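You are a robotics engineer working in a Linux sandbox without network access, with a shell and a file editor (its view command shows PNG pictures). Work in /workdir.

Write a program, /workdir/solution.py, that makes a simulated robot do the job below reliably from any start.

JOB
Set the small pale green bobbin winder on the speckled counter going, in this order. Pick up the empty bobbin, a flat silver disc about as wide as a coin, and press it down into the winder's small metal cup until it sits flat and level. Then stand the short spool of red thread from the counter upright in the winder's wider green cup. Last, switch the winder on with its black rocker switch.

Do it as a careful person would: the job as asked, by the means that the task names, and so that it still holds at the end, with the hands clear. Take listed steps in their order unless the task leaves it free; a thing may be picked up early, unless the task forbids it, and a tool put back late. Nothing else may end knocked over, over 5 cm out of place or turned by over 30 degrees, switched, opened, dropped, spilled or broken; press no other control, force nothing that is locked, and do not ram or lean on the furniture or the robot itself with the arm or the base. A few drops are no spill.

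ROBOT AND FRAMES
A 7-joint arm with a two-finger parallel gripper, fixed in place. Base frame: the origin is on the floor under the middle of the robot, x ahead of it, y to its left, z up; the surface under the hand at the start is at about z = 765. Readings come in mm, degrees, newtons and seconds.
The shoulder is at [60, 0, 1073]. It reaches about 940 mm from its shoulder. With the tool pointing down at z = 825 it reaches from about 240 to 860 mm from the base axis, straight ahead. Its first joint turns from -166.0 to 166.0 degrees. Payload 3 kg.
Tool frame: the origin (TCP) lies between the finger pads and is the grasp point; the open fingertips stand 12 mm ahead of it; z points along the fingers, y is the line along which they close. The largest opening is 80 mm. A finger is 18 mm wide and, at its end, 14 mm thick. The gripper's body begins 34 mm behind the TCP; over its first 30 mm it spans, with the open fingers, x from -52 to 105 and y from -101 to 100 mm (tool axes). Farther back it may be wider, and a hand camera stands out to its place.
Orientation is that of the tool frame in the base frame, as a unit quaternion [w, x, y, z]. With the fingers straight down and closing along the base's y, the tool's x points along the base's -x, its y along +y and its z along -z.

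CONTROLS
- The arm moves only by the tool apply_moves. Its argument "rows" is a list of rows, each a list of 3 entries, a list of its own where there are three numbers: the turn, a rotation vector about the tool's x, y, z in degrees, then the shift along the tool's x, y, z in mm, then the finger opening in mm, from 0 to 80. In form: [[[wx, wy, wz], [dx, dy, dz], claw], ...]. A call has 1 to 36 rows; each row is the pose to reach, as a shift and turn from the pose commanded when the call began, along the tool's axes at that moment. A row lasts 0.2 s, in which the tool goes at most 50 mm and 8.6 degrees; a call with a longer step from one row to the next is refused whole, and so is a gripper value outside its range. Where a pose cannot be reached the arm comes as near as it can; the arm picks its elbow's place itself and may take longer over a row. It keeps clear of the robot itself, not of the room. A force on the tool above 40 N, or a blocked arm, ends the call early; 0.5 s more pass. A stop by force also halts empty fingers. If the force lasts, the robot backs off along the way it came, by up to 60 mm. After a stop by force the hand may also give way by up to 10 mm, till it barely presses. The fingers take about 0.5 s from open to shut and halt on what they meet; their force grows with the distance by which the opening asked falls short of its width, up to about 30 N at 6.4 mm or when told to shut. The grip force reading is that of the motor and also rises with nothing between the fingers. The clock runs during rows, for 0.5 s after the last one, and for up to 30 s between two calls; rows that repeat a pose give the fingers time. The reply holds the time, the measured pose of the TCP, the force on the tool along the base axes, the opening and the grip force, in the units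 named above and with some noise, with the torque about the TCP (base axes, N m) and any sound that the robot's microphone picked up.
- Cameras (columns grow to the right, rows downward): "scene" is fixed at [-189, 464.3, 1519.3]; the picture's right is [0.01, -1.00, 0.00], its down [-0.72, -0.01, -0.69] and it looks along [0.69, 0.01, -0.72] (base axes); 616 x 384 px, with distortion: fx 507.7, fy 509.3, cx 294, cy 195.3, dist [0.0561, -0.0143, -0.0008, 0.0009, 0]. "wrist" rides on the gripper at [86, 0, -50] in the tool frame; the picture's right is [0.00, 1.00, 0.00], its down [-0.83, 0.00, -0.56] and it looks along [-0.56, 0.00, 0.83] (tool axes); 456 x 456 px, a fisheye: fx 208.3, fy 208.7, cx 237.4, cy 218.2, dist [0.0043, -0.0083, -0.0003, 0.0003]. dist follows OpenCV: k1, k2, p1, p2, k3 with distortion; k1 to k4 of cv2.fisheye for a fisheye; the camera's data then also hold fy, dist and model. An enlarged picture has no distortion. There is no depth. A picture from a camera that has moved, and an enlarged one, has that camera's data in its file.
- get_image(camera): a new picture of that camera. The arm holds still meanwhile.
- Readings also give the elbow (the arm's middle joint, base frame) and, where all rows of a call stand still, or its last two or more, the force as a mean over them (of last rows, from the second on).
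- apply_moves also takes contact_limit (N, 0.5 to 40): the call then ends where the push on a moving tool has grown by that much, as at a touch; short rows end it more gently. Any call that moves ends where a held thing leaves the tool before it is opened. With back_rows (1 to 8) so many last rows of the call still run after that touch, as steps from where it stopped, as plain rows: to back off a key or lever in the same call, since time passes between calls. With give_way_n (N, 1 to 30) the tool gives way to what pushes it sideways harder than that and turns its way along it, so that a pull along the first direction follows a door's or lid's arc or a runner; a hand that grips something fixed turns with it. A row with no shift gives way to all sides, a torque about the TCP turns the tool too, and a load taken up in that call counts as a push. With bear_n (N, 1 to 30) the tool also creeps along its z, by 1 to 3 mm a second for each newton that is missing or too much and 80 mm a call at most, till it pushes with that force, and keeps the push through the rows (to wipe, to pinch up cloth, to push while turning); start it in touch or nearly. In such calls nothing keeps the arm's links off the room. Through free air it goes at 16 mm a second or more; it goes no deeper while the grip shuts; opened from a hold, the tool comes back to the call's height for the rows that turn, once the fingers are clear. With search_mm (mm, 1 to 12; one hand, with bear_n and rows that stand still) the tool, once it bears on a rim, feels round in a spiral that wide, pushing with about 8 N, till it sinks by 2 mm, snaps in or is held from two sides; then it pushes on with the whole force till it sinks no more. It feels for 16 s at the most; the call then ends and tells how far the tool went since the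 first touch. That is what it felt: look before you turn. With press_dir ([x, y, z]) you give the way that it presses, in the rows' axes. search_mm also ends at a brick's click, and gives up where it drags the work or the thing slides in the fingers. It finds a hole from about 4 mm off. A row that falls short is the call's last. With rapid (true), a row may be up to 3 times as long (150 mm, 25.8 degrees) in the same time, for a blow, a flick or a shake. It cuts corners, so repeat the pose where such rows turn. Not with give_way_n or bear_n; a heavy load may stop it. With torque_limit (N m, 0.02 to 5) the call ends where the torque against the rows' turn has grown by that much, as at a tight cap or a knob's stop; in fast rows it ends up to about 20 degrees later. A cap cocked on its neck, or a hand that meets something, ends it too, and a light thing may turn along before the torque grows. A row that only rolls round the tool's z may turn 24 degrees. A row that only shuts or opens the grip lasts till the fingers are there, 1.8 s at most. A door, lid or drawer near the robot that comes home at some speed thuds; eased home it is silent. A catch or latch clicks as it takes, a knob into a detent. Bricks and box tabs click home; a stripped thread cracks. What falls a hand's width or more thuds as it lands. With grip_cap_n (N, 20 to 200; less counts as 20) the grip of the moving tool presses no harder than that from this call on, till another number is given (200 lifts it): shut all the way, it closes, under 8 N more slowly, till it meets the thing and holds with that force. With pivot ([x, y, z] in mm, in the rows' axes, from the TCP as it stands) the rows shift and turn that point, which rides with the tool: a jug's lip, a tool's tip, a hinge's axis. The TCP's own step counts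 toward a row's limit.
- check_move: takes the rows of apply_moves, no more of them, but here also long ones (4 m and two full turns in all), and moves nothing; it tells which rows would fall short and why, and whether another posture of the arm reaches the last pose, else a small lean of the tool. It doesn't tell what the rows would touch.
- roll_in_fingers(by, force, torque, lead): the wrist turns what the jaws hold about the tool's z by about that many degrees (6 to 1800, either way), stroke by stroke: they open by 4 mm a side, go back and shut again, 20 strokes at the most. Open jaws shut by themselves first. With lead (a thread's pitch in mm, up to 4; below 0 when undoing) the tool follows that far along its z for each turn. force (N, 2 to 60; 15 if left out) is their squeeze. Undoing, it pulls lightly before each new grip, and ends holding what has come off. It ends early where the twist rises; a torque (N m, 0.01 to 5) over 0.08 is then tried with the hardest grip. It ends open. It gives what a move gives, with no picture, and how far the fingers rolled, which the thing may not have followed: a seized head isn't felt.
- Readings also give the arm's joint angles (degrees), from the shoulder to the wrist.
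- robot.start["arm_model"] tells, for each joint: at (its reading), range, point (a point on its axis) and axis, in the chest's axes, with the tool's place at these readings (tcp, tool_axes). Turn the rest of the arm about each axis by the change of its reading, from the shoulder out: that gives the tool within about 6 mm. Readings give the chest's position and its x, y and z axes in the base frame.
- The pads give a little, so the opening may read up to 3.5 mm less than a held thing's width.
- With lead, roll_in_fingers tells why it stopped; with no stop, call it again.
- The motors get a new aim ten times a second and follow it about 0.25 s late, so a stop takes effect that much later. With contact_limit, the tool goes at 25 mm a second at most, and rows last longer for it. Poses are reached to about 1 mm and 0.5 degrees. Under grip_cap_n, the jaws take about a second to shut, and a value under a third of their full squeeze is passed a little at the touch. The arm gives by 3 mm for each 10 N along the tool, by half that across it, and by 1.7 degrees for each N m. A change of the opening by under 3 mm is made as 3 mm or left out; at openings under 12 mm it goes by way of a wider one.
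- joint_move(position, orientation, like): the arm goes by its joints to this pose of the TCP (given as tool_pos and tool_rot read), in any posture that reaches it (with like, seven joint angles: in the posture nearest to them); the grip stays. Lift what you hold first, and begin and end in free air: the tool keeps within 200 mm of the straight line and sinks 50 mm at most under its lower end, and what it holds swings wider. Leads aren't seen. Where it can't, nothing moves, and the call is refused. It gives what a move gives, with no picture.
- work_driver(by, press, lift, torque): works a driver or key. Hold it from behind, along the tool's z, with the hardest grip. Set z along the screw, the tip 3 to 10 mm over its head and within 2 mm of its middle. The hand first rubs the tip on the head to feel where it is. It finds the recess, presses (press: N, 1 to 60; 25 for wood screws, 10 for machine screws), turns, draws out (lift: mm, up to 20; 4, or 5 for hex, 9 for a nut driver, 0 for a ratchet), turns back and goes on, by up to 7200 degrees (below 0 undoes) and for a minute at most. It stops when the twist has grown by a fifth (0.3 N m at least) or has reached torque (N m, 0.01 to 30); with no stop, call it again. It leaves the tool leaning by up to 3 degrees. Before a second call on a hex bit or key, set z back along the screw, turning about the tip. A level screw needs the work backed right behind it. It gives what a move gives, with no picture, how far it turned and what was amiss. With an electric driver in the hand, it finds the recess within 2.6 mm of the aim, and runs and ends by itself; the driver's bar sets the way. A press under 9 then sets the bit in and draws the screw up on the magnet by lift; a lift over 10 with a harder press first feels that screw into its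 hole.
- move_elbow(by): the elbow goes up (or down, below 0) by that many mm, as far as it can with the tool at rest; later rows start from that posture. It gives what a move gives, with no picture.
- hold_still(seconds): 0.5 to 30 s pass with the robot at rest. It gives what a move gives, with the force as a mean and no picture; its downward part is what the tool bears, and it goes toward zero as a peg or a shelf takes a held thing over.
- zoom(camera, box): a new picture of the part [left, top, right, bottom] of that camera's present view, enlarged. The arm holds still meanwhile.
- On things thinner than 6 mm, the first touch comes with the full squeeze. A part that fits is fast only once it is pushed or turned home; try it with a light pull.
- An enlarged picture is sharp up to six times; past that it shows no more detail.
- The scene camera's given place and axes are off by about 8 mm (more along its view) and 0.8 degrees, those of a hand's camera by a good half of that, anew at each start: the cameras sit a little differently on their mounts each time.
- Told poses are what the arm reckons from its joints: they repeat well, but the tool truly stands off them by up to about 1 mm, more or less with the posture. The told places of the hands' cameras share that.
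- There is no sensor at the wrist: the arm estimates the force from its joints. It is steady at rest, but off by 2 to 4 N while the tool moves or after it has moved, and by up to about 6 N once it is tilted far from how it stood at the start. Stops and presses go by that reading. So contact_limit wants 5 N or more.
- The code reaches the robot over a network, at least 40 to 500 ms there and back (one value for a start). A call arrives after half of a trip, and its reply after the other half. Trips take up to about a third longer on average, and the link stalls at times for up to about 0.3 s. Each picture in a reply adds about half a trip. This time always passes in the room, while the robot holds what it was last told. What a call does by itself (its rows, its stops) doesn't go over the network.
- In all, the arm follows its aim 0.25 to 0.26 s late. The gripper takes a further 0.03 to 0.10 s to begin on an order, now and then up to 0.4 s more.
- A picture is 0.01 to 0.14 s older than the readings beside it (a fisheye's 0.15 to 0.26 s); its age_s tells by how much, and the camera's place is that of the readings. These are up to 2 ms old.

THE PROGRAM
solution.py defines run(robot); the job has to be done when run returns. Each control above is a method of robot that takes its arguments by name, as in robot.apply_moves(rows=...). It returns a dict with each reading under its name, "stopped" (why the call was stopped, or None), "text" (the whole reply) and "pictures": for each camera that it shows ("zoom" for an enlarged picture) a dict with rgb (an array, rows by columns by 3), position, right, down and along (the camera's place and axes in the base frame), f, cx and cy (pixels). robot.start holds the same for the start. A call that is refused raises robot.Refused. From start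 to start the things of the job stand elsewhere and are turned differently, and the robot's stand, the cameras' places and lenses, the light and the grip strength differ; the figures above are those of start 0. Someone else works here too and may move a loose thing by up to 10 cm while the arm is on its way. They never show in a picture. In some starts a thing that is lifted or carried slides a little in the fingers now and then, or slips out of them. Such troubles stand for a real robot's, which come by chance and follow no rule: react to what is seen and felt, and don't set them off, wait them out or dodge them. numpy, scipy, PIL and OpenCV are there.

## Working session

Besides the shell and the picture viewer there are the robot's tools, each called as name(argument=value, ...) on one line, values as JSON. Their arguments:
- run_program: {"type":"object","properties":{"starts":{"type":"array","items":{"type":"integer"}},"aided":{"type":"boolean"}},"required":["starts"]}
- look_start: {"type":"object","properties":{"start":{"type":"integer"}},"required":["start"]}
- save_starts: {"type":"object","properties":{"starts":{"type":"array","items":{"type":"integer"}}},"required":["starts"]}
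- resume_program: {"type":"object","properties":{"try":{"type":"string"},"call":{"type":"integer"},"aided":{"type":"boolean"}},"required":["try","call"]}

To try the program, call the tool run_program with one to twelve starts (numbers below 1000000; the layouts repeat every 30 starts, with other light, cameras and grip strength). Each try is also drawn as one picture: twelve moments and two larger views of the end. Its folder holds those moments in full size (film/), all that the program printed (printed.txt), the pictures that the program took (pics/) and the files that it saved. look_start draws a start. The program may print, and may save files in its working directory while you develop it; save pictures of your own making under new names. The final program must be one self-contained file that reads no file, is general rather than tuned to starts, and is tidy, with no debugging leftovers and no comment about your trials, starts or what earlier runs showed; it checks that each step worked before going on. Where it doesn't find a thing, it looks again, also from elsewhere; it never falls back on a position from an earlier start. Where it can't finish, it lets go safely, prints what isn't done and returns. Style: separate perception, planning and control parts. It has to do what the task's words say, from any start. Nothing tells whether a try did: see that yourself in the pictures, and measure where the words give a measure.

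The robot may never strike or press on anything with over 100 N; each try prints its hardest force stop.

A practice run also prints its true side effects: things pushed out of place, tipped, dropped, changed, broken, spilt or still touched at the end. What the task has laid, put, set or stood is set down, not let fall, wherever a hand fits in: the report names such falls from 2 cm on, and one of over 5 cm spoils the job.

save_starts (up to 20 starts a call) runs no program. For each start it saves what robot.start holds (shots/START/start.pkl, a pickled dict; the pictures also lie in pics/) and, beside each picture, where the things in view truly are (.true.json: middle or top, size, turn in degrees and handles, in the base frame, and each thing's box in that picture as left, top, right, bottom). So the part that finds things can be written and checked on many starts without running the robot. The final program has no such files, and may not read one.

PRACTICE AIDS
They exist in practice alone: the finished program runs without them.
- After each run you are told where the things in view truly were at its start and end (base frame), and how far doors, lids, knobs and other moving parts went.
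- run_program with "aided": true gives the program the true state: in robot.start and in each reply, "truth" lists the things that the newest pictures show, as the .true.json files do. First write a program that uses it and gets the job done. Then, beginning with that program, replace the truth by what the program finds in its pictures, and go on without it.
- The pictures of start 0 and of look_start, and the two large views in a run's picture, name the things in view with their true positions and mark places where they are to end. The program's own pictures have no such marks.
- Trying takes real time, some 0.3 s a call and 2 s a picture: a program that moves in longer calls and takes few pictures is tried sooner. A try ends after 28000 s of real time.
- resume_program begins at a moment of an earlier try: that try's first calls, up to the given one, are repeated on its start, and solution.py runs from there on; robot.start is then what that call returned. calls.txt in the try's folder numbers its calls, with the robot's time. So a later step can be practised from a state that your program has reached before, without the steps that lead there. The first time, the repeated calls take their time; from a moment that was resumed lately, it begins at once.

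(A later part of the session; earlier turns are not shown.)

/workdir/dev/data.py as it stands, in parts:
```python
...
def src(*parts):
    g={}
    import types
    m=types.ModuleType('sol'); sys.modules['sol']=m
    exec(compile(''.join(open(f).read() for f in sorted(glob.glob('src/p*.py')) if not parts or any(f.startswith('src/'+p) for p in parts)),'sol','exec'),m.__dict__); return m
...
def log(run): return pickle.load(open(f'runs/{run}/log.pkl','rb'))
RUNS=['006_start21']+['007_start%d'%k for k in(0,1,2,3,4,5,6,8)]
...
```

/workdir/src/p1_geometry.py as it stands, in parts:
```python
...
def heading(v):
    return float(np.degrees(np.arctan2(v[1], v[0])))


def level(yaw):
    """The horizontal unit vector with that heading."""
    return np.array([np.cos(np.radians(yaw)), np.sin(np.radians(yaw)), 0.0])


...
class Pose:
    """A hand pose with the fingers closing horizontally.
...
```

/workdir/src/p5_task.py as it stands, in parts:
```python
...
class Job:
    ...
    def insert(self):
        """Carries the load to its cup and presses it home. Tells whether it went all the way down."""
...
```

```bash
cd /workdir && cat src/p2d_eyes.py src/p3_planning.py src/p3b_planner.py
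```

```text
class Eyes:
    """Takes pictures and finds the things in them."""

    def __init__(self, robot, arm):
        self.robot, self.arm, self.mount = robot, arm, np.zeros(6)
        self.first, self.first_tool = robot.start["pictures"], arm.measured
        self.casts = {camera: View(picture).grey() for camera, picture in self.first.items()}

    def view(self, picture, camera="wrist"):
        return View(picture, self.mount if camera == "wrist" else np.zeros(6), self.casts[camera])

    def picture(self, camera="wrist"):
        return self.robot.get_image(camera=camera)["pictures"][camera]

    def look(self, camera="wrist"):
        return self.view(self.picture(camera), camera)

    def lens(self, camera):
        """The camera's geometry as it stands now."""
        picture = dict(self.first[camera])
        if camera == "wrist":
            (p0, axes0), (p, axes) = self.first_tool, self.arm.measured
            picture.update({key: axes @ axes0.T @ picture[key] for key in ("right", "down", "along")})
            picture["position"] = p + axes @ axes0.T @ (picture["position"] - p0)
        return self.view(picture, camera)

    def close_up(self, point, radius, camera="wrist"):
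        """An enlarged view of the space within that radius of the point, or None if the camera doesn't see it."""
        lens = self.lens(camera)
        if not lens.shows(point, 6):
            return None
        half = np.clip(radius * lens.scale(point), lens.size[1] / 14, lens.size[1] / 3) * lens.size / lens.size[1]
        middle = np.clip(lens.project(point), half, lens.size - half)
        box = [int(round(x)) for x in (*(middle - half), *(middle + half))]
        return self.view(self.robot.zoom(camera=camera, box=box)["pictures"]["zoom"], camera)

    def rough_winder(self, camera):
        """The winder's frame to a few cm, or None."""
        winder, score = find_winder(self.look(camera))
        view = self.close_up(winder.to_base((0, 0, 30)), 125, camera) if score > 0.5 else None
        if view is not None:
            winder, score = max((winder, score), find_winder(view), key=lambda found: found[1])
        return winder if score > 1.0 else None

    def exact_winder(self):
        """The winder's frame from its two cups, or None."""
        rough, score = find_winder(self.look())
        view = self.close_up(rough.to_base((0, 0, 50)), 78) if score > 0.9 else None
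        if view is None:
            return None
        metal, green = (find_cup(view, rough, cup, 10) for cup in (METAL_CUP, GREEN_CUP))
        span = METAL_CUP.at(0) - GREEN_CUP.at(0)
        if metal is None or green is None or abs(apart(metal, green) - np.linalg.norm(span)) > 2.0:
            return None
        yaw = heading(metal - green) - heading(span)
        return Frame((metal + green - turn(UP * yaw) @ (METAL_CUP.at(0) + GREEN_CUP.at(0))) / 2, yaw)

    def cup(self, winder, cup):
        view = self.close_up(winder.to_base(cup.at(cup.rim)), 34)
        return view and find_cup(view, winder, cup, 6)

    def standing_spools(self, view, world):
        """The spools that a wide view shows standing on the counter."""
        for kind, colour in ((SPOOL, RED), (TEAL_SPOOL, TEAL)):
            fits = [standing_spool(view, place, kind, colour) for place in self.spool_candidates(view, world, colour)]
            thing, overlap = max(fits, key=lambda fit: fit[1], default=(None, 0.0))
            if overlap > 0.55:
                yield thing

    @staticmethod
    def spool_candidates(view, world, colour=RED):
        places = []
        for place, area in view.blobs(colour, COUNTER_Z + 25):
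            if 40 < area < 3500 and world.in_work_area(place) and all(apart(place, other) > 45 for other in places):
                places.append(place)
        return places[:4]

    def inspect(self, kind, near, world):
        """A close look for the thing at a place."""
        view = self.close_up(near, 48 if kind is SPOOL else 32)
        if view is None:
            return None
        if kind is BOBBIN:
            return flat_bobbin(view, at_height(near, world.support(near) + kind.height / 2), 9)
        top = world.winder.to_base(kind.cup.at(kind.cup.floor + kind.height))
        return (apart(near, top) < 25 and spool_in_cup(view, top)) or resting_spool(view, near)

    def scan(self, kind, world, middle, reach):
        """Looks for the thing within that reach of a place, from where the hand is."""
        if kind is SPOOL:
            places = [place for place in self.spool_candidates(self.look(), world) if apart(place, middle) < reach * 1.5]
        else:
            tile, found = 0.32 * (self.lens("wrist").eye[2] - COUNTER_Z), []
            count = int(np.ceil(reach / max(tile, 65.0)))
            ticks = (np.arange(count) * 2 + 1 - count) * reach / count
            for offset in lattice(ticks, ticks, (0,)):
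                spot = at_height(middle + world.winder.axes @ offset, COUNTER_Z + 6)
                half = reach / count + 4
                centres = spot + lattice(around(half, 1.1), around(half, 1.1), (0,)) @ world.winder.axes.T
                centres = centres[world.in_work_area(centres)]
                view = self.close_up(centres.mean(axis=0), half + 22) if len(centres) > 500 else None
                if view is not None:
                    centres[:, 2] = world.support(centres) + kind.height / 2
                    found += bobbin_candidates(view, centres)
            places = [place for _, place in sorted(found, key=lambda candidate: -candidate[0])[:4]]
        return next(filter(None, (self.inspect(kind, place, world) for place in places)), None)

    def load(self, expected):
        """The load as it now sits in the fingers, in the tool's frame, or None."""
        pose = self.arm.measured_pose
        thing = expected.carried_by(pose)
        view = self.close_up(thing.centre, expected.kind.height / 2 + 22)
        thing = view and held_thing(view, pose, thing)
        return thing and thing.seen_from(pose)

    def lamp(self, winder):
        view = self.close_up(winder.to_base(LAMP), 40)
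        return view is not None and lamp_is_lit(view, winder)

# ======================================================================================================
# Planning
# ======================================================================================================

class Solid:
    """An upright box in a frame, widened all round by a radius."""

    def __init__(self, frame, xs, ys, zs, radius=0.0):
        self.frame, self.radius = frame, radius
        self.low, self.high = np.array([xs, ys, zs], float).T

    def beside_and_height(self, points):
        local = self.frame.to_local(points)
        x, y = (np.maximum(self.low[k] - local[..., k], local[..., k] - self.high[k]) for k in (0, 1))
        beside = np.hypot(np.maximum(x, 0), np.maximum(y, 0)) + np.minimum(np.maximum(x, y), 0)
        return beside - self.radius, local[..., 2]

    def distance(self, points):
        beside, z = self.beside_and_height(points)
        over = np.maximum(self.low[2] - z, z - self.high[2])
        return np.hypot(np.maximum(beside, 0), np.maximum(over, 0)) + np.minimum(np.maximum(beside, over), 0)

    def lift_to_clear(self, points, reach):
        """How far each point has to rise to be out of that reach of the solid."""
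        beside, z = self.beside_and_height(points)
        over = np.sqrt(np.maximum(reach ** 2 - np.maximum(beside, 0) ** 2, 0))
        return np.where((beside < reach) & (z > self.low[2] - over), np.maximum(self.high[2] + over - z, 0), 0)


class World:
    """What has been seen so far: the winder's frame, the appliances beside it and the loose things."""
    TALLEST = 320.0

    def __init__(self, winder):
        self.winder, self.things, self.appliances = winder, {}, None

    def place_appliances(self, handwheel, button):
        """The sewing machine is known by its handwheel, the laminator by its button; both stand along the counter."""
        self.appliances = []
        if handwheel is not None:
            at = Frame(handwheel, self.winder.yaw)
            self.appliances += [Solid(at, (-412, -7), (-116, 140), (0, 74)), Solid(at, (-412, -14), (-66, 65), (0, 285)),
                                Solid(at, (-14, 13), (-39, 39), (182, 258)), Solid(at, (-104, -50), (-89, -65), (123, 177)),
                                Solid(at, (-122, -122), (10, 10), (0, 328), 25)]
        if button is not None:
            at = Frame(button, self.winder.yaw)
            self.appliances += [Solid(at, (-22, 298), (-69, 51), (0, 97)), Solid(at, (13, 263), (-269, 251), (0, 34))]

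    def solids(self, *without):
        """Everything to keep off. Until the appliances are placed, so is all space in which they might stand."""
        at, wide = self.winder, (-2000, 2000)
        groups = {
            "counter": [Solid(at, wide, wide, (-500, self.TALLEST if self.appliances is None else 0))],
            "behind the winder": [Solid(at, wide, (190, 900), (0, 900)), Solid(at, wide, (90, 900), (360, 900))],
            "appliances": self.appliances or [],
            "winder": [Solid(at, (-57, 57), (-37, 37), (0, WINDER_TOP), 8), Solid(at, (-7, 7), (-37, -13), (0, 54)),
                       Solid(at, (0, 0), (30, 30), (0, 58), 3),
                       *(Solid(at, (cup.x,) * 2, (cup.y,) * 2, (0, cup.rim), cup.outer) for cup in (METAL_CUP, GREEN_CUP))]}
        for kind, thing in self.things.items():
            along, top = kind.height / 2 * np.hypot(*thing.axis[:2]), thing.surface()[:, 2].max() - COUNTER_Z
            groups[kind] = [Solid(Frame(thing.centre, heading(thing.axis)), (-along, along), (0, 0), (0, top), kind.radius)]
        return [solid for name, group in groups.items() if name not in without for solid in group]

    def support(self, points):
        """The height at which a small thing comes to rest under each point."""
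        local = self.winder.to_local(points)[..., :2]
        off_cup = np.linalg.norm(local - (METAL_CUP.x, METAL_CUP.y), axis=-1)
        return COUNTER_Z + np.select([off_cup < 3.5, off_cup < 22, np.all(abs(local) < WINDER_HALF, axis=-1)],
                                     [METAL_CUP.floor, (METAL_CUP.floor + METAL_CUP.rim) / 2, WINDER_TOP], 0.0)

    def in_work_area(self, points):
        x, y = np.moveaxis(self.winder.to_local(points)[..., :2], -1, 0)
        free = (abs(x) < 400) & (-440 < y) & (y < 130)
        for solid in self.appliances or []:
            if solid.low[2] == 0:
                free &= solid.beside_and_height(points)[0] > 0
        return free

    def seats(self, thing):
        """Whether the thing stands in its cup."""
        kind, cup = thing.kind, thing.kind.cup
        off = self.winder.to_local(thing.foot) - cup.at(cup.floor)
        return thing.tilt < 8 and np.hypot(*off[:2]) < cup.inner - kind.radius + 1.3 and abs(off[2]) < 3.5


def box_balls(xs, ys, zs, spacing=15.0):
    """Points (balls of no radius) all over the surface of a box."""
    ticks = [np.linspace(a, b, int(np.ceil(abs(b - a) / spacing)) + 1) for a, b in (xs, ys, zs)]
    grid = np.array(list(itertools.product(*ticks)))
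    outer = np.any([np.isin(grid[:, k], (t[0], t[-1])) for k, t in enumerate(ticks)], axis=0)
    return np.column_stack([grid[outer], np.zeros(outer.sum())])


HAND_BALLS = np.vstack([
    box_balls((-22, 22), (-101, 101), (-34, -60)), box_balls((-32, 32), (-102, 102), (-62, -104), 22),
    box_balls((-53, -32), (-22, 22), (-48, -96)), box_balls((74, 107), (-15, 15), (-42, -80)),
    [[x, 0, z, 9] for x, z in ((35, -100), (50, -92), (65, -82))],
    [[0, y, -128, 28] for y in (-45, -70)], [[0, y, -115, 12] for y in (55, 75, 92)],
    [[0, 0, z, 48] for z in (-130, -160, -190, -220, -245)]])


def finger_balls(opening):
    half = opening / 2
    return np.vstack([box_balls(xs, (side * half, side * (half + thick)), zs, 9)
                      for side in (-1, 1) for xs, thick, zs in (((-9, 9), 14, (-6, 12)), ((-11, 11), 26, (-34, -14)))])


def tip_drop(pitch):
    """How far the lowest edge of the fingertips hangs under the TCP."""
    return FINGERTIP * np.cos(np.radians(pitch)) + 9.0 * abs(np.sin(np.radians(pitch)))


def riding(balls, poses):
    """Where balls that ride on the tool are at each pose."""
    return np.array([pose.p + balls[:, :3] @ pose.axes.T for pose in poses])


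def gap(balls, poses, solids):
    """For each pose, the least distance from the balls on the tool to the solids."""
    points = riding(balls, poses)
    return np.min([(solid.distance(points) - balls[:, 3]).min(axis=1) for solid in solids], axis=0)


class ArmModel:
    """Predicts the arm's posture along a route, assuming that the joints move as little as they can."""
    FOREARM = np.array([  # across the wrist, along the forearm, radius
        (0, 0, 56), (45, 0, 54), (80, 0, 54), (90, -50, 42), (85, -95, 42), (70, -140, 44), (35, -185, 54),
        (0, -225, 58), (0, -290, 58)], float)
    LEAST_ELBOW_BEND = 48.0

    def __init__(self, start):
        model, chest = start["arm_model"], np.array(start["chest position"])
        self.at, self.limits = np.array(model["at"]), np.array(model["range"])
        self.points, self.joint_axes = np.array(model["point"]) + chest, unit(np.array(model["axis"]))
        self.tcp, self.tool_axes = np.array(model["tcp"]) + chest, np.array(model["tool_axes"]).T
        self.shoulder = self.points[1]
        self.limits[3, 0] = self.LEAST_ELBOW_BEND

    def forward(self, joints):
        rotation, shift, points, axes = np.eye(3), np.zeros(3), [], []
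        for point, axis, angle in zip(self.points, self.joint_axes, joints - self.at):
            points.append(rotation @ point + shift)
            axes.append(rotation @ axis)
            step = turn(axis * angle)
            shift, rotation = shift + rotation @ (point - step @ point), rotation @ step
        return rotation @ self.tcp + shift, rotation @ self.tool_axes, np.array(points), np.array(axes)

    def follow(self, joints, poses):
        """Returns the last joints, the forearm's balls all along, and the least room to a joint's limit."""
        balls, room = [], np.inf
        for pose in poses:
            target = pose.axes
            for _ in range(2):
                tcp, tool, points, axes = self.forward(joints)
                jacobian = np.vstack([np.cross(axes, tcp - points).T / 1000, axes.T])
                error = np.r_[(pose.p - tcp) / 1000, cv2.Rodrigues(target @ tool.T)[0].ravel()]
                step = jacobian.T @ np.linalg.solve(jacobian @ jacobian.T + 1e-4 * np.eye(6), error)
                joints = joints + np.degrees(step)
            centres = points[5] + self.FOREARM[:, :2] @ axes[[5, 4]]
            balls.append(np.column_stack([centres, self.FOREARM[:, 2]]))
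            slack = np.minimum(joints - self.limits[:, 0], self.limits[:, 1] - joints).min()
            room = min(room, slack if np.linalg.norm(error[:3]) < 0.01 else -90.0)
        return joints, np.array(balls), room



@dataclass(frozen=True, eq=False)
class Plan:
    """A working pose, and the route to the place from which the hand enters it."""
    pose: Pose
    route: list


class Planner:
    """Chooses hand poses and routes that keep the hand, its load and the forearm off the things around.

    A load is a Thing in the tool's frame.
    """
    WIDE_GAP, SAFE_GAP, LEAST_GAP = 25.0, 12.0, 4.0
    HOVER, STAND_OFF, OVER_RIM, OVER_COUNTER = 52.0, 62.0, 16.0, 20.0
    UPRIGHT_PITCHES = ((0, 20), (8, 10), (10, 30), (22, 0), (26, 40), (34, -10))

    def __init__(self, arm, model, world):
        self.arm, self.model, self.world = arm, model, world

    def yaws_at(self, p, through=None, step=10.0):
        """Headings of the hand that the last joint allows at a place, spaced so that they pass through the given one."""
        facing = 180.0 + heading(p - self.model.shoulder)
        yaws = (self.world.winder.yaw if through is None else through) + np.arange(-720.0, 721.0, step)
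        return yaws[(facing - 115 < yaws) & (yaws < facing + 215)]

    def facing_winder(self, p, turned=0.0):
        """The heading that has the camera toward the back of the winder."""
        return self.yaws_at(p)[-1] - 60 + wrap(self.world.winder.yaw + 90 - self.yaws_at(p)[-1] + 60) + turned

    def crowding(self, clear):
        return max(0.0, self.WIDE_GAP - clear) + 3 * max(0.0, self.SAFE_GAP - clear)

    def strain(self, joints, poses, clear):
        """The cost of the arm's postures and of the gaps along the poses (None if it won't do), and the last joints."""
        end, forearm, room = self.model.follow(joints, poses)
        clear = min(clear, *((solid.distance(forearm[..., :3]) - forearm[..., 3]).min() for solid in self.world.solids()))
        if room < 2.0 or clear < self.LEAST_GAP:
            return None, end
        return self.crowding(clear) + max(0.0, 10.0 - room) + 0.6 * max(0.0, abs(end[2]) - 45.0), end

    def detours(self, start, goal):
        yield []
        middle = start.towards(goal, 0.5)
        for side in (70, -70):
            yield [middle.shifted(level(heading(goal.p - start.p) + 90) * side)]
        for spot in ((30, -230), (40, -130), (-40, -300)):
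            hub = at_height(self.world.winder.to_base((*spot, 0)), max(start.p[2], goal.p[2]))
            yield [replace(middle, p=hub)]
            yield [replace(start, p=hub), replace(goal, p=hub)]

    def routes(self, goal, opening, load=None):
        """Yields (cost, poses, last joints) for ways to the goal that rise over what is in between, but no higher."""
        start, balls = self.arm.pose, np.vstack([HAND_BALLS, finger_balls(opening)])
        solids, margin = self.world.solids(), self.WIDE_GAP
        if load is not None:
            balls = np.vstack([balls, np.pad(load.surface(), ((0, 0), (0, 1)))])
            solids, margin = self.world.solids(load.kind), self.OVER_RIM
        at_ends = [gap(balls, [start, goal], [solid]).min() for solid in solids]
        for vias in self.detours(start, goal):
            line = [start] + steps_through([start, *vias, goal], 16.0, 7.0)
            if load is not None:
                line = [replace(pose, p=at_height(pose.p, min(start.p[2], goal.p[2]))) for pose in line]
            points, lifts, index = riding(balls, line), np.zeros(len(line)), np.arange(len(line))
            lifts[[0, -1]] = start.p[2] - line[0].p[2], goal.p[2] - line[-1].p[2]
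            for _ in range(2):
                lifts += np.max([solid.lift_to_clear(points + UP * lifts[:, None, None],
                                                     balls[:, 3] + np.clip(end - 1.0, 1.0, margin)).max(axis=1)
                                 for solid, end in zip(solids, at_ends)], axis=0)
                lifts = (lifts - 12.0 * np.maximum(abs(index[:, None] - index) - 1, 0)).max(axis=1)
            path = [start, *(pose.shifted(UP * lift) for pose, lift in zip(line, lifts)), goal]
            steps = steps_through(path, 25.0, 10.0)
            clear = min(gap(balls, steps, [solid]).min() + max(0.0, margin - end) for solid, end in zip(solids, at_ends))
            cost, joints = self.strain(self.arm.joints, steps, clear + self.WIDE_GAP - margin)
            if cost is not None and clear > margin - 8.0:
                length = sum(np.linalg.norm(b.p - a.p) for a, b in zip(path, path[1:]))
                cost += 0.04 * (length - np.linalg.norm(goal.p - start.p)) + (0.02 if load is None else 0.2) * lifts.mean()
                yield cost, path[1:], joints
                if cost < 8.0:
                    return

    def route(self, goal, load=None):
        """The best way to the goal with the fingers as they are, or None."""
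        return min(self.routes(goal, self.arm.width, load), key=lambda found: found[0], default=(0, None))[1]

    def choose(self, options, opening, rise, back=0.0, touches=(), load=None, routed=True):
        """The best of (cost, working pose) options. Each is entered from that rise above and that far behind it."""
        ignored = [name for name in touches if isinstance(name, Kind)] + ([load.kind] if load else [])
        poses = [pose.shifted(UP * part * rise) for _, pose in options for part in (0.0, 0.5, 1.0)]
        gaps = np.minimum(gap(HAND_BALLS, poses, self.world.solids(*ignored)),
                          gap(finger_balls(opening), poses, self.world.solids(*ignored, *touches)) + 4.0)
        gaps = gaps.reshape(-1, 3).min(axis=1)
        queue = [(cost + self.crowding(clear), k, 0, None) for k, ((cost, _), clear) in enumerate(zip(options, gaps))
                 if clear >= self.LEAST_GAP]
        heapq.heapify(queue)
        routings = 0
        while queue:
            cost, k, stage, route = heapq.heappop(queue)
            pose = options[k][1]
            way_in = [pose.shifted(UP * rise - level(pose.yaw) * back), pose.shifted(UP * rise), pose]
            if stage == (2 if routed else 1):
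                return Plan(pose, route)
            if stage == 0:
                near = self.model.follow(self.arm.joints, self.arm.pose.steps_to(way_in[0], 60.0, 20.0))[0]
                found = [(0.0, None, near)]
            else:
                routings += 1
                found = self.routes(way_in[0], opening, load) if routings <= 12 else []
            for effort, route, joints in sorted(found, key=lambda way: way[0]):
                strain = self.strain(joints, steps_through(way_in, 25.0, 10.0), gaps[k])[0]
                if strain is not None:
                    heapq.heappush(queue, (options[k][0] + strain + 0.2 * effort - 10 * stage, k, stage + 1, route))
                    break
        return None

    def grasp(self, thing, opening, to_right_it=False):
        """A grasp across the thing, pitched so that the hand can then set it upright if that can be done."""
        kind, options = thing.kind, []
        if thing.tilt < 12:
            for yaw, (cost, pitch) in itertools.product(self.yaws_at(thing.centre), self.UPRIGHT_PITCHES):
                tcp = thing.foot + UP * (kind.free_foot + tip_drop(pitch)) + level(yaw) * 0.075 * pitch
                options.append((cost + 0.05 * abs(yaw - self.facing_winder(tcp, -30)), Pose(tcp, yaw, pitch)))
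        else:
            under = thing.surface()[:, 2].min()
            for yaw, pitch in itertools.product(self.yaws_at(thing.centre, heading(thing.axis), 180.0), range(-10, 51, 10)):
                left = self.leaning_left(pitch - thing.lean(yaw))
                rights = left < np.degrees(np.arctan2(2 * kind.radius, kind.height)) - 12
                tcp = thing.foot + thing.axis * min(kind.free_foot + 14.0, 0.74 * kind.height) if rights else thing.centre
                tcp = at_height(tcp, max(tcp[2], under + 3.0 + tip_drop(pitch)))
                if rights or not to_right_it:
                    options.append((2 * left if rights else 150 + abs(pitch - 10), Pose(tcp, yaw, pitch)))
        return options and self.choose(options, opening, self.HOVER, touches=(kind, "counter"), routed=not to_right_it)

    @staticmethod
    def leaning_left(pitch):
        """The lean that remains when the hand, near the counter, comes as close to that pitch as it can."""
        return abs(pitch - np.clip(pitch, -30.0, 45.0))

    @staticmethod
    def upright_pitch(load):
        return -load.carried_by(Pose(np.zeros(3), 0.0)).lean(0.0)

    def seat(self, load, yaw, pitch):
        """The pose at which the load's foot is on the floor of its cup."""
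        cup, pose = load.kind.cup, Pose(np.zeros(3), yaw, pitch)
        return pose.shifted(self.world.winder.to_base(cup.at(cup.floor)) - load.carried_by(pose).foot)

    def insertion(self, load):
        cup, pitch = load.kind.cup, self.upright_pitch(load)
        if not -12 <= pitch <= 45:
            return None
        place = self.world.winder.to_base(cup.at(cup.floor))
        options = [(0.15 * abs(yaw - self.facing_winder(place)), self.seat(load, yaw, pitch)) for yaw in self.yaws_at(place)]
        return self.choose(options, 2 * load.kind.radius + 14, cup.rim - cup.floor + self.OVER_RIM, self.STAND_OFF,
                           touches=("winder",), load=load)

    def set_down(self, load):
        """A free place on the counter: upright if the hand can do that, else lying so that the next grasp can."""
        kind, opening, upright = load.kind, 2 * load.kind.radius + 14, self.upright_pitch(load)
        stands = self.leaning_left(upright) < np.degrees(np.arctan2(2 * kind.radius, kind.height)) - 8
        pitch = np.clip(upright if stands else upright - 90 * np.sign(upright), -30.0, 45.0)
        spots = self.world.winder.to_base(lattice(range(-80, 140, 35), range(-330, -110, 35), (10,)))
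        room = np.min([solid.distance(spots) for solid in self.world.solids(kind, "counter")], axis=0)
        for k in np.argsort(0.15 * np.linalg.norm(spots - self.arm.pose.p, axis=1) - np.minimum(room, 90))[:8]:
            options = []
            for yaw in self.yaws_at(spots[k], step=20.0):
                pose = Pose(spots[k], yaw, pitch)
                pose = pose.shifted(UP * (COUNTER_Z - load.carried_by(pose).surface()[:, 2].min()))
                if stands or self.grasp(load.carried_by(pose), opening + 8, to_right_it=True):
                    options.append((0.05 * abs(yaw - self.arm.pose.yaw), pose))
            plan = options and self.choose(options, opening, self.OVER_COUNTER, touches=("counter",), load=load)
            if plan:
                return plan
        return None

    def switch_press(self):
        """A pose with the shut fingertips' lowest edge on the rocker's "I" end."""
        place = self.world.winder.to_base(ROCKER_ON_END)
        options = [(cost + 0.15 * abs(yaw - self.facing_winder(place)),
                    Pose(place + UP * tip_drop(pitch) + level(yaw) * (4.3 if pitch == 20 else 1.8), yaw, pitch))
                   for yaw in self.yaws_at(place) for cost, pitch in ((0, 20), (10, 30))]
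        return self.choose(options, 0.0, 25.0, touches=("winder",))
```

```bash
cd /workdir && cat src/p4_control.py src/p5_task.py dev/trace.py dev/data.py dev/show.py
```

```text
# ======================================================================================================
# Control
# ======================================================================================================

class Arm:
    """Turns hand poses into calls, and keeps track of the pose that the robot was last told."""
    ROW_TIME, ROW_TURN, MOST_ROWS = 0.2, 8.0, 34

    def __init__(self, robot):
        self.robot, self.reading = robot, robot.start
        self.opening = round(self.width)
        self.pose = Pose(self.position, self.joints[0] - self.joints[6] + 180.0)
        self.adopt_reading()

    @property
    def position(self):
        return np.array(self.reading["tool_pos"])

    @property
    def joints(self):
        return np.array(self.reading["joint angles"])

    @property
    def width(self):
        return self.reading["gripper_width"]

    @property
    def measured(self):
        return self.position, Rotation.from_quat(np.roll(self.reading["tool_rot"], -1)).as_matrix()

    @property
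    def measured_pose(self):
        p, axes = self.measured
        yaw = self.pose.yaw + wrap(heading(axes[:, 1]) + 90.0 - self.pose.yaw)
        return Pose(p, yaw, float(np.degrees(np.arctan2(axes[:, 2] @ level(yaw), -axes[2, 2]))))

    def holds(self, kind):
        return -4.0 < self.width - 2 * kind.radius < 2.5

    def adopt_reading(self):
        self.pose, self.aim_axes = self.measured_pose, self.measured[1]

    def send(self, poses, **guards):
        """One call with a row for each pose. Tells whether it ran to its end."""
        rows = [[np.degrees(Rotation.from_matrix(self.aim_axes.T @ pose.axes).as_rotvec()).tolist(),
                 ((pose.p - self.pose.p) @ self.aim_axes).tolist(), float(self.opening)] for pose in poses]
        self.reading = self.robot.apply_moves(rows=rows, **guards)
        stopped = self.reading["stopped"]
        if stopped:
            poses = sorted(steps_through([self.pose, *poses], 0.25, 0.25),
                           key=lambda pose: -np.linalg.norm(pose.p - self.position))
        self.pose, self.aim_axes = poses[-1], poses[-1].axes
        if (stopped and "row's line" not in stopped) or np.linalg.norm(self.pose.p - self.position) > 5.0:
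            self.adopt_reading()
        return not stopped

    def follow(self, path, speed=220.0, **guards):
        """Moves through the poses at that speed. Tells whether it got to the last."""
        fine = steps_through([self.pose, *path], 1.0, 0.4)
        rows, last = [], self.pose
        for pose, after in zip(fine, fine[1:]):
            if (np.linalg.norm(after.p - last.p) > speed * self.ROW_TIME
                    or np.hypot(after.yaw - last.yaw, after.pitch - last.pitch) > self.ROW_TURN):
                rows.append(pose)
                last = pose
        rows.append(fine[-1])
        while rows:
            count = next((k for k, pose in enumerate(rows) if k >= self.MOST_ROWS or abs(pose.yaw - self.pose.yaw) > 150),
                         len(rows))
            chunk, rows = rows[:count], rows[count:]
            if not self.send(chunk if rows else chunk + chunk[-1:], **guards):
                return False
        return np.linalg.norm(path[-1].p - self.position) < 5.0

    def rise(self, by, speed=120.0):
        return self.follow([self.pose.shifted(UP * by)], speed)

    def touch_down(self, z, force):
        """Lowers the hand slowly until it pushes with about that force or has reached that height."""
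        self.follow([replace(self.pose, p=at_height(self.pose.p, z))], 10.0, contact_limit=force)

    def grip(self, opening):
        self.opening = opening
        self.send([self.pose] * 3)


# ======================================================================================================
# The job
# ======================================================================================================

class Unfinished(Exception):
    """A step that could not be done, with the reason."""


class Job:
    """The steps of the job, each checked before the next."""
    # Places to look from, in the winder's frame: position, turn from facing the winder's back, pitch.
    HIGH_VIEWS = (((20, -270, 345), -180, 10), ((20, -250, 345), -90, 0), ((20, -210, 345), 0, 20))
    LOW_VIEWS = (((20, -200, 170), -70, 10), ((10, -80, 150), 0, 20))
    SEARCH_VIEWS = (((20, -300, 270), 0, 20), ((20, -200, 250), -170, 10), ((60, -170, 220), -80, 20),
                    ((-20, -260, 200), -130, 20))
    FRONT_VIEW = ((10, -210, 150), 0, 30)
    CARRY_SPEED, MOST_ROUNDS = 100.0, 14

    def __init__(self, robot):
        self.arm = Arm(robot)
        self.eyes = Eyes(robot, self.arm)
        self.world = World(Frame(self.arm.position))
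        self.planner = Planner(self.arm, ArmModel(robot.start), self.world)
        self.held = None

    # ---- getting about

    def travel(self, goal):
        route = self.planner.route(goal)
        return route is not None and self.arm.follow(route)

    def go_look(self, place, turned, pitch):
        p = self.world.winder.to_base(place)
        return self.travel(Pose(p, self.planner.facing_winder(p, turned), pitch))

    def carry(self, route):
        return self.arm.follow(route, self.CARRY_SPEED) and self.arm.holds(self.held.kind)

    # ---- finding things

    def spot_winder(self):
        """The winder's frame to a few cm: from the fixed camera, else from the hand, turned in a half circle."""
        winder = self.eyes.rough_winder("scene") or self.eyes.rough_winder("wrist")
        for bearing in (0, 30, 60, -30, -60):
            if winder is None:
                self.arm.follow([Pose(at_height(level(bearing) * 430, COUNTER_Z + 345), 180.0 + bearing, 10.0)])
                winder = self.eyes.rough_winder("wrist") or self.eyes.rough_winder("scene")
        if winder is None:
            raise Unfinished("the winder is not in sight")
        return winder

    def survey(self):
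        """Finds the winder and what stands around it, and calibrates the hand's camera on the way."""
        world, eyes = self.world, self.eyes
        self.arm.rise(max(0.0, COUNTER_Z + 345 - self.arm.position[2]))
        world.winder = self.spot_winder()
        pictures = []
        for views in (self.HIGH_VIEWS, self.LOW_VIEWS):
            for view in views:
                if self.go_look(*view):
                    pictures.append(eyes.picture())
                    winder, score = find_winder(eyes.view(pictures[-1]))
                    world.winder = winder if score > 1.2 else world.winder
            eyes.mount = calibrate(pictures, world.winder)
            if eyes.mount is None:
                raise Unfinished("the hand's camera could not be calibrated")
            self.note_appliances(pictures)
        self.measure_winder()
        self.note_appliances(pictures)
        for picture in pictures:
            self.note_spools(eyes.view(picture))

    def note_appliances(self, pictures):
        views, near = [self.eyes.view(picture) for picture in pictures[2::-1]], self.world.winder.origin
        marks = [next((place for place in (find_landmark(view, *mark, near) for view in views) if place is not None), None)
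                 for mark in ((PINK, 220, (1500, 16000)), (ORANGE, 95, (180, 700)))]
        self.world.place_appliances(*marks)

    def note_spools(self, view):
        for spool in self.eyes.standing_spools(view, self.world):
            known = self.world.things.get(spool.kind)
            if known is None or apart(known.centre, spool.centre) > 12:
                self.world.things[spool.kind] = spool

    def measure_winder(self):
        for place in ((10, -80, 150), (25, -110, 140), (0, -60, 170)):
            winder = self.eyes.exact_winder() if self.go_look(place, 0, 20) else None
            if winder is not None:
                self.world.winder = winder
                return
        raise Unfinished("the winder's cups are not in sight")

    def search(self, kind):
        """Looks for the thing all over the counter, from one place after another."""
        middle = self.world.winder.to_base((20, -180, 0))
        for view in self.SEARCH_VIEWS:
            thing = self.eyes.scan(kind, self.world, middle, 300) if self.go_look(*view) else None
            if thing is not None:
                return thing
        raise Unfinished(f"the {kind.name} is not in sight")

    def look_again(self, kind, near):
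        """Renews what is known of the thing: at that place, else around it. Forgets it if it isn't there."""
        self.world.things.pop(kind, None)
        thing = self.eyes.inspect(kind, near, self.world) or self.eyes.scan(kind, self.world, near, 125)
        if thing is not None:
            self.world.things[kind] = thing
        return thing

    # ---- handling things

    def load(self, kind):
        """Gets the thing into its cup, taking it up anew from wherever it is until it is seen to stand there."""
        for _ in range(self.MOST_ROUNDS):
            if kind not in self.world.things:
                self.world.things[kind] = self.search(kind)
            elif self.world.seats(self.world.things[kind]):
                return
            elif self.pick_up(self.world.things[kind]):
                if not self.insert() and self.arm.holds(kind):
                    self.set_down()
                self.let_go()
        raise Unfinished(f"the {kind.name} did not get into its cup")

    def pick_up(self, thing):
        arm, kind = self.arm, thing.kind
        for spare in (22, 12):
            plan = self.planner.grasp(thing, 2 * kind.radius + spare)
            if plan:
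                break
        else:
            raise Unfinished(f"the hand does not fit at the {kind.name}")
        arm.opening = 2 * kind.radius + spare
        if not arm.follow(plan.route):
            return False
        self.note_spools(self.eyes.look())
        seen = self.look_again(kind, thing.centre)
        if seen is None or np.linalg.norm(seen.centre - thing.centre) > 7 or seen.axis @ thing.axis < 0.99:
            return False
        grasp = plan.pose.shifted(seen.centre - thing.centre)
        arm.follow([grasp.shifted(UP * 35), grasp], 60.0, contact_limit=8)
        if abs(arm.position[2] - grasp.p[2]) < 4:
            arm.grip(0)
        self.held = seen.seen_from(arm.measured_pose)
        if arm.opening == 0 and arm.holds(kind) and self.carry([arm.pose.shifted(UP * self.planner.OVER_COUNTER)]):
            del self.world.things[kind]
            return True
        self.let_go()
        return False

    def check_load(self):
        """Looks at the load. Tells whether it still sits in the fingers much as it did."""
        before, now = self.held, self.eyes.load(self.held)
        self.held = now or before
        return now is not None and np.linalg.norm(now.foot - before.foot) < 4.5 and now.axis @ before.axis > 0.996

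    def insert(self):
        """Carries the load to its cup and presses it home. Tells whether it went all the way down."""
        arm, world, kind, cup = self.arm, self.world, self.held.kind, self.held.kind.cup
        depth = cup.rim - cup.floor
        self.check_load()
        for _ in range(5):
            plan = self.planner.insertion(self.held)
            if plan is None or not self.carry(plan.route):
                return False
            rim = self.eyes.cup(world.winder, cup)
            if rim is None:
                self.measure_winder()
                continue
            world.winder = Frame(world.winder.origin + rim - world.winder.to_base(cup.at(cup.rim)), world.winder.yaw)
            if not self.check_load():
                continue
            seat = self.planner.seat(self.held, plan.pose.yaw, plan.pose.pitch)
            if not self.carry([seat.shifted(UP * (depth + self.planner.OVER_RIM))]):
                return False
            if not self.check_load():
                continue
            seat = self.planner.seat(self.held, plan.pose.yaw, plan.pose.pitch)
            if not self.carry([seat.shifted(UP * (depth + 10)), seat.shifted(UP * (depth + 4))]):
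                return False
            arm.touch_down(seat.p[2] - 5, 8)
            if not arm.holds(kind) or arm.position[2] - seat.p[2] < 0.55 * depth:
                return True
            if not self.carry([seat.shifted(UP * (depth + self.planner.OVER_RIM))]):
                return False
            self.check_load()
        return False

    def set_down(self):
        """Puts the load on a free part of the counter, from where it can be taken with a better grip."""
        for _ in range(3):
            plan = self.planner.set_down(self.held)
            if plan is None or not self.carry(plan.route) or self.check_load():
                break
        self.lower_load()

    def lower_load(self):
        if self.arm.holds(self.held.kind):
            foot = min(self.held.carried_by(self.arm.pose).surface(), key=lambda point: point[2])
            clear = max(0.0, foot[2] - self.world.support(foot) - 20)
            self.arm.follow([self.arm.pose.shifted(-UP * clear)], 25.0, contact_limit=6)
            self.arm.touch_down(self.arm.pose.p[2] - (foot[2] - clear - COUNTER_Z) - 5, 6)

    def let_go(self):
        """Opens the fingers, rises clear and looks where the thing is now."""
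        thing, self.held = self.held.carried_by(self.arm.pose), None
        self.arm.grip(max(self.arm.opening, 2 * thing.kind.radius + 14))
        self.arm.rise(58)
        support = self.world.support(thing.centre)
        self.look_again(thing.kind, at_height(thing.centre, min(thing.centre[2], support + thing.kind.height / 2)))

    def both_seated(self):
        self.go_look(*self.LOW_VIEWS[-1])
        things = [self.look_again(kind, self.world.winder.to_base(kind.cup.at(kind.cup.floor + kind.height / 2)))
                  for kind in (BOBBIN, SPOOL)]
        return all(thing is not None and self.world.seats(thing) for thing in things)

    def switch_on(self):
        arm = self.arm
        arm.grip(0)
        for force in (10, 18, 30):
            plan = self.planner.switch_press()
            if plan is not None and arm.follow([*plan.route, plan.pose.shifted(UP * 5)]):
                arm.touch_down(plan.pose.p[2] - 4 - force / 2.5, force)
                arm.rise(35)
            if self.go_look(*self.FRONT_VIEW) and self.eyes.lamp(self.world.winder):
                return
        raise Unfinished("the winder's lamp did not light")

    def withdraw(self):
        """Sets down what is still in the hand and takes the hand clear."""
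        if self.held is not None:
            self.set_down()
            self.let_go()
        self.go_look(*self.SEARCH_VIEWS[0])


def run(robot):
    job = Job(robot)
    to_do = ["seat the bobbin in the metal cup", "stand the red spool in the green cup", "switch the winder on"]
    done = 0
    try:
        job.survey()
        for _ in range(3):
            for done, kind in enumerate((BOBBIN, SPOOL)):
                job.load(kind)
            if job.both_seated():
                break
        else:
            done = 0
            raise Unfinished("bobbin and spool do not both stay in their cups")
        done = 2
        job.switch_on()
        print("Done: the bobbin and the spool are in their cups and the winder runs.")
    except (Unfinished, robot.Refused) as reason:
        job.withdraw()
        print(f"Stopped because {reason}. Not done: {'; '.join(to_do[done:])}.")

# ---- development tracing
import pickle as _pk, time as _tm, traceback as _tb
_LOG=[]; _OUT=[]; _ST={'tag':'','truth':None,'F':None,'t':0}
def _say(*a): _OUT.append('%5.1f '%_ST['t']+' '.join(str(x) for x in a))
def _loc(p): return (_ST['F'] or _ST['job'].world.winder).to_local(np.array(p,float)).round(1).tolist()
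def _tr(kind):
    t=_ST['truth']
    if not t or kind not in(BOBBIN,SPOOL): return ''
    x=t[0 if kind is BOBBIN else 2]; return ' TRUE %s tilt %s'%(_loc(x['centre']),x['tilt'])
def _fmt(x):
    if isinstance(x,Thing):
        if np.linalg.norm(x.centre)<150:
            y=x.carried_by(_ST['job'].arm.measured_pose); return 'load%s lean %.1f at %s'%(x.centre.round(1).tolist(),y.lean(_ST['job'].arm.pose.yaw),_loc(y.centre))+_tr(x.kind)
        return '%s %s tilt %.0f hd %.0f'%(x.kind.name,_loc(x.centre),x.tilt,heading(x.axis)-_ST['job'].world.winder.yaw)+_tr(x.kind)
    if isinstance(x,Plan): return 'plan %s yaw %.0f pitch %.0f top %.0f'%(_loc(x.pose.p),x.pose.yaw-_ST['job'].world.winder.yaw,x.pose.pitch,max([p.p[2] for p in x.route or [x.pose]])-765)
    if isinstance(x,Frame): return 'frame %s %.1f'%(_loc(x.origin),x.yaw-(_ST['F'].yaw if _ST['F'] else 0))
    if isinstance(x,np.ndarray) and x.shape==(3,): return str(_loc(x))
    if isinstance(x,np.ndarray): return str(x.round(2).tolist())
    if isinstance(x,(tuple,list)): return '('+', '.join(_fmt(y) for y in x)+')'
    if isinstance(x,(float,np.floating)): return '%.2f'%x
    return str(x)
class _Rec:
    def __init__(s,robot): s._r=robot; s.start=robot.start; s.Refused=robot.Refused; _LOG.append(('start',{},robot.start,'')); s.see(robot.start)
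    def see(s,r):
        t=r.get('truth'); _ST['t']=r.get('time_s',_ST['t'])
        if t:
            if _ST['F'] is None: _ST['F']=Frame(np.array(t[1]['top'])-turn(UP*t[1]['yaw'])@[38,5,0],t[1]['yaw'])
            _ST['truth']=t
    def __getattr__(s,n):
        f=getattr(s._r,n)
        def call(**k):
            r=f(**k); _LOG.append((n,k,r,_ST['tag'])); s.see(r)
            if n=='apply_moves' and (r['stopped'] or 'heard' in r['text'] or 'short' in r['text']):
                _say('  #%d'%(len(_LOG)-1),'stop:',(r['stopped'] or '')[:62],_loc(r['tool_pos']),'w',r['gripper_width'],[l for l in r['text'].splitlines() if l.startswith('heard') or 'short' in l])
            return r
        return call
def _wrap(owner,name,show=True,tag=True):
    f=getattr(owner,name) if owner else globals()[name]
    def g(*a,**k):
        old=_ST['tag']
        if tag: _ST['tag']=old+'/'+name+''.join(':'+x.name.split()[-1] for x in a if isinstance(x,Kind))
        t=_tm.process_time()
        try: r=f(*a,**k)
        finally: _ST['tag']=old
        if show: _say('#%d'%(len(_LOG)-1),old.split('/')[-1]+'.'+name,'->',_fmt(r),'(%.0fs)'%(_tm.process_time()-t) if _tm.process_time()-t>3 else '')
        return r
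    setattr(owner,name,g) if owner else globals().__setitem__(name,g)
for _n in('survey','load','pick_up','insert','set_down','let_go','both_seated','switch_on','search','withdraw'): _wrap(Job,_n,_n in('insert','both_seated'))
for _n in('rough_winder','exact_winder','cup','inspect','scan','load','lamp'): _wrap(Eyes,_n)
for _n in('insertion','set_down','switch_press'): _wrap(Planner,_n)
_wrap(None,'calibrate'); _wrap(None,'find_landmark')
_grasp=Planner.grasp
def _g(self,thing,opening,to_right_it=False):
    r=_grasp(self,thing,opening,to_right_it)
    if not to_right_it: _say('grasp ->',_fmt(r))
    return r
Planner.grasp=_g
_td=Arm.touch_down
def _t(self,z,force):
    _td(self,z,force); _say('#%d'%(len(_LOG)-1),'touch dz %.1f'%(self.position[2]-z-5),'xy err',(self.position-self.pose.p)[:2].round(1),'joints',self.joints.round())
Arm.touch_down=_t
_ji=Job.__init__
def _j(self,robot): _ji(self,robot); _ST['job']=self
Job.__init__=_j
_run=run
def run(robot):
    rec=_Rec(robot)
    try: _run(rec)
    except Exception: _say(_tb.format_exc()); print(_tb.format_exc()[-600:])
    finally:
        _pk.dump(_LOG,open('log.pkl','wb')); open('trace.txt','w').write('\n'.join(_OUT)+'\n'); np.save('mount.npy',_ST['job'].eyes.mount)
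import pickle,json,glob,sys,time,numpy as np,cv2
sys.path.insert(0,'dev')
from mont import mont
def src(*parts):
    g={}
    import types
    m=types.ModuleType('sol'); sys.modules['sol']=m
    exec(compile(''.join(open(f).read() for f in sorted(glob.glob('src/p*.py')) if not parts or any(f.startswith('src/'+p) for p in parts)),'sol','exec'),m.__dict__); return m
def shot(k):
    s=pickle.load(open(f'shots/{k}/start.pkl','rb')); s['truth']=json.load(open(f'shots/{k}/pics/000_scene.true.json'))['things']; return s
def log(run): return pickle.load(open(f'runs/{run}/log.pkl','rb'))
RUNS=['006_start21']+['007_start%d'%k for k in(0,1,2,3,4,5,6,8)]
def tframe(S,tr):
    seat=tr[1]; return S.Frame(np.array(seat['top'])-S.turn(S.UP*seat['yaw'])@[38,5,0],seat['yaw'])
def pic(r): return list(r['pictures'].values())[0]
import os
def mount_of(S,run,L=None):
    f=f'runs/{run}/mount.npy'
    if not os.path.exists(f):
        L=L or log(run); F=tframe(S,L[0][2]['truth'])
        np.save(f,S.calibrate([r['pictures']['wrist'] for n,k,r,t in L if 'wrist' in r.get('pictures',{})][:8],F))
    return np.load(f)
def cast_of(S,L):
    return S.View(L[0][2]['pictures']['wrist']).grey()
def overlay(v,pts,centre=None,half=None,size=400):
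    """pts: (rings,N,3)"""
    im=v.rgb[...,::-1].copy(); u0=np.zeros(2); k=size/456
    if centre is not None:
        h=half*v.scale(centre); u0=v.project(centre)-h; k=size/(2*h)
    im=cv2.warpAffine(im,np.array([[k,0,-k*u0[0]],[0,k,-k*u0[1]]]),(size,size),flags=cv2.INTER_CUBIC)
    for u in ((v.project(pts.reshape(-1,3))-u0)*k): cv2.circle(im,(int(u[0]*16),int(u[1]*16)),16,(0,255,255),-1,cv2.LINE_AA,4)
    return im
import sys,pickle,cv2,numpy as np
sys.path.insert(0,'dev')
from mont import mont
def pics(run,tags=None):
    log=pickle.load(open(f'runs/{run}/log.pkl','rb')); out=[]
    for i,(n,k,r,t) in enumerate(log):
        for c,p in r.get('pictures',{}).items():
            if tags is None or any(str(t).startswith(x) for x in tags): out.append((f'{i} {t} {c}',p['rgb'][...,::-1].copy()))
    return out
if __name__=='__main__':
    out=pics(sys.argv[1],sys.argv[4:] or None)
    mont([o[1] for o in out],'m0.png',int(sys.argv[2]),int(sys.argv[3]),[o[0] for o in out]); print(len(out))
```

```bash
cd /workdir && cat dev/mont.py && cat > dev/heldtest.py <<'EOF'
import sys; sys.path.insert(0,'dev')
from data import *
S=src('p0','p1','p2a','p2b','p2c')
from scipy.spatial.transform import Rotation
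def pose_of(r,yaw0=0):
    ax=Rotation.from_quat(np.roll(r['tool_rot'],-1)).as_matrix(); yaw=S.heading(ax[:,1])+90
    return S.Pose(np.array(r['tool_pos']),yaw,float(np.degrees(np.arctan2(ax[:,2]@S.level(yaw),-ax[2,2]))))
for run in RUNS[:2]:
    L=log(run)
    print(run,[(i,n,t) for i,(n,k,r,t) in enumerate(L) if n=='zoom'])
EOF
python dev/heldtest.py
```

```text
import sys,cv2,numpy as np
def mont(files,out,cols=3,size=456,labels=None):
    ims=[]
    for k,f in enumerate(files):
        im=cv2.imread(f) if isinstance(f,str) else f.copy()
        s=size/max(im.shape[:2]); im=cv2.resize(im,None,fx=s,fy=s,interpolation=cv2.INTER_AREA if s<1 else cv2.INTER_CUBIC)
        c=np.zeros((size,size,3),np.uint8); c[:im.shape[0],:im.shape[1]]=im[:size,:size]
        lab=labels[k] if labels else (f.split('/')[-1][:-4] if isinstance(f,str) else str(k))
        cv2.putText(c,lab,(3,14),0,0.45,(0,255,255),1); ims.append(c)
    while len(ims)%cols: ims.append(np.zeros_like(ims[0]))
    cv2.imwrite(out,np.vstack([np.hstack(ims[i:i+cols]) for i in range(0,len(ims),cols)]))
if __name__=='__main__':
    mont(sys.argv[4:],sys.argv[1],int(sys.argv[2]),int(sys.argv[3]))
006_start21 [(1, 'zoom', 'scene_winder'), (2, 'zoom', 'scene_tile'), (3, 'zoom', 'scene_tile'), (4, 'zoom', 'scene_tile'), (5, 'zoom', 'scene_tile'), (8, 'zoom', 'tile'), (9, 'zoom', 'tile'), (10, 'zoom', 'tile'), (11, 'zoom', 'tile'), (12, 'zoom', 'tile'), (13, 'zoom', 'tile'), (20, 'zoom', 'winder'), (24, 'zoom', 'bobbin_hover'), (27, 'zoom', 'bobbin_grasp'), (29, 'zoom', 'bobbin_lift'), (32, 'zoom', 'bobbin_over'), (35, 'zoom', 'bobbin_in'), (38, 'zoom', 'bobbin_set'), (42, 'zoom', 'spool_hover'), (45, 'zoom', 'spool_grasp'), (47, 'zoom', 'spool_lift'), (49, 'zoom', 'spool_over'), (52, 'zoom', 'spool_in'), (55, 'zoom', 'spool_set'),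 (59, 'zoom', 'switch_off'), (63, 'zoom', 'switch_on'), (65, 'zoom', 'end')]
007_start0 [(1, 'zoom', 'scene_winder'), (2, 'zoom', 'scene_tile'), (3, 'zoom', 'scene_tile'), (4, 'zoom', 'scene_tile'), (5, 'zoom', 'scene_tile'), (8, 'zoom', 'tile'), (9, 'zoom', 'tile'), (10, 'zoom', 'tile'), (11, 'zoom', 'tile'), (12, 'zoom', 'tile'), (13, 'zoom', 'tile'), (20, 'zoom', 'winder')]
```

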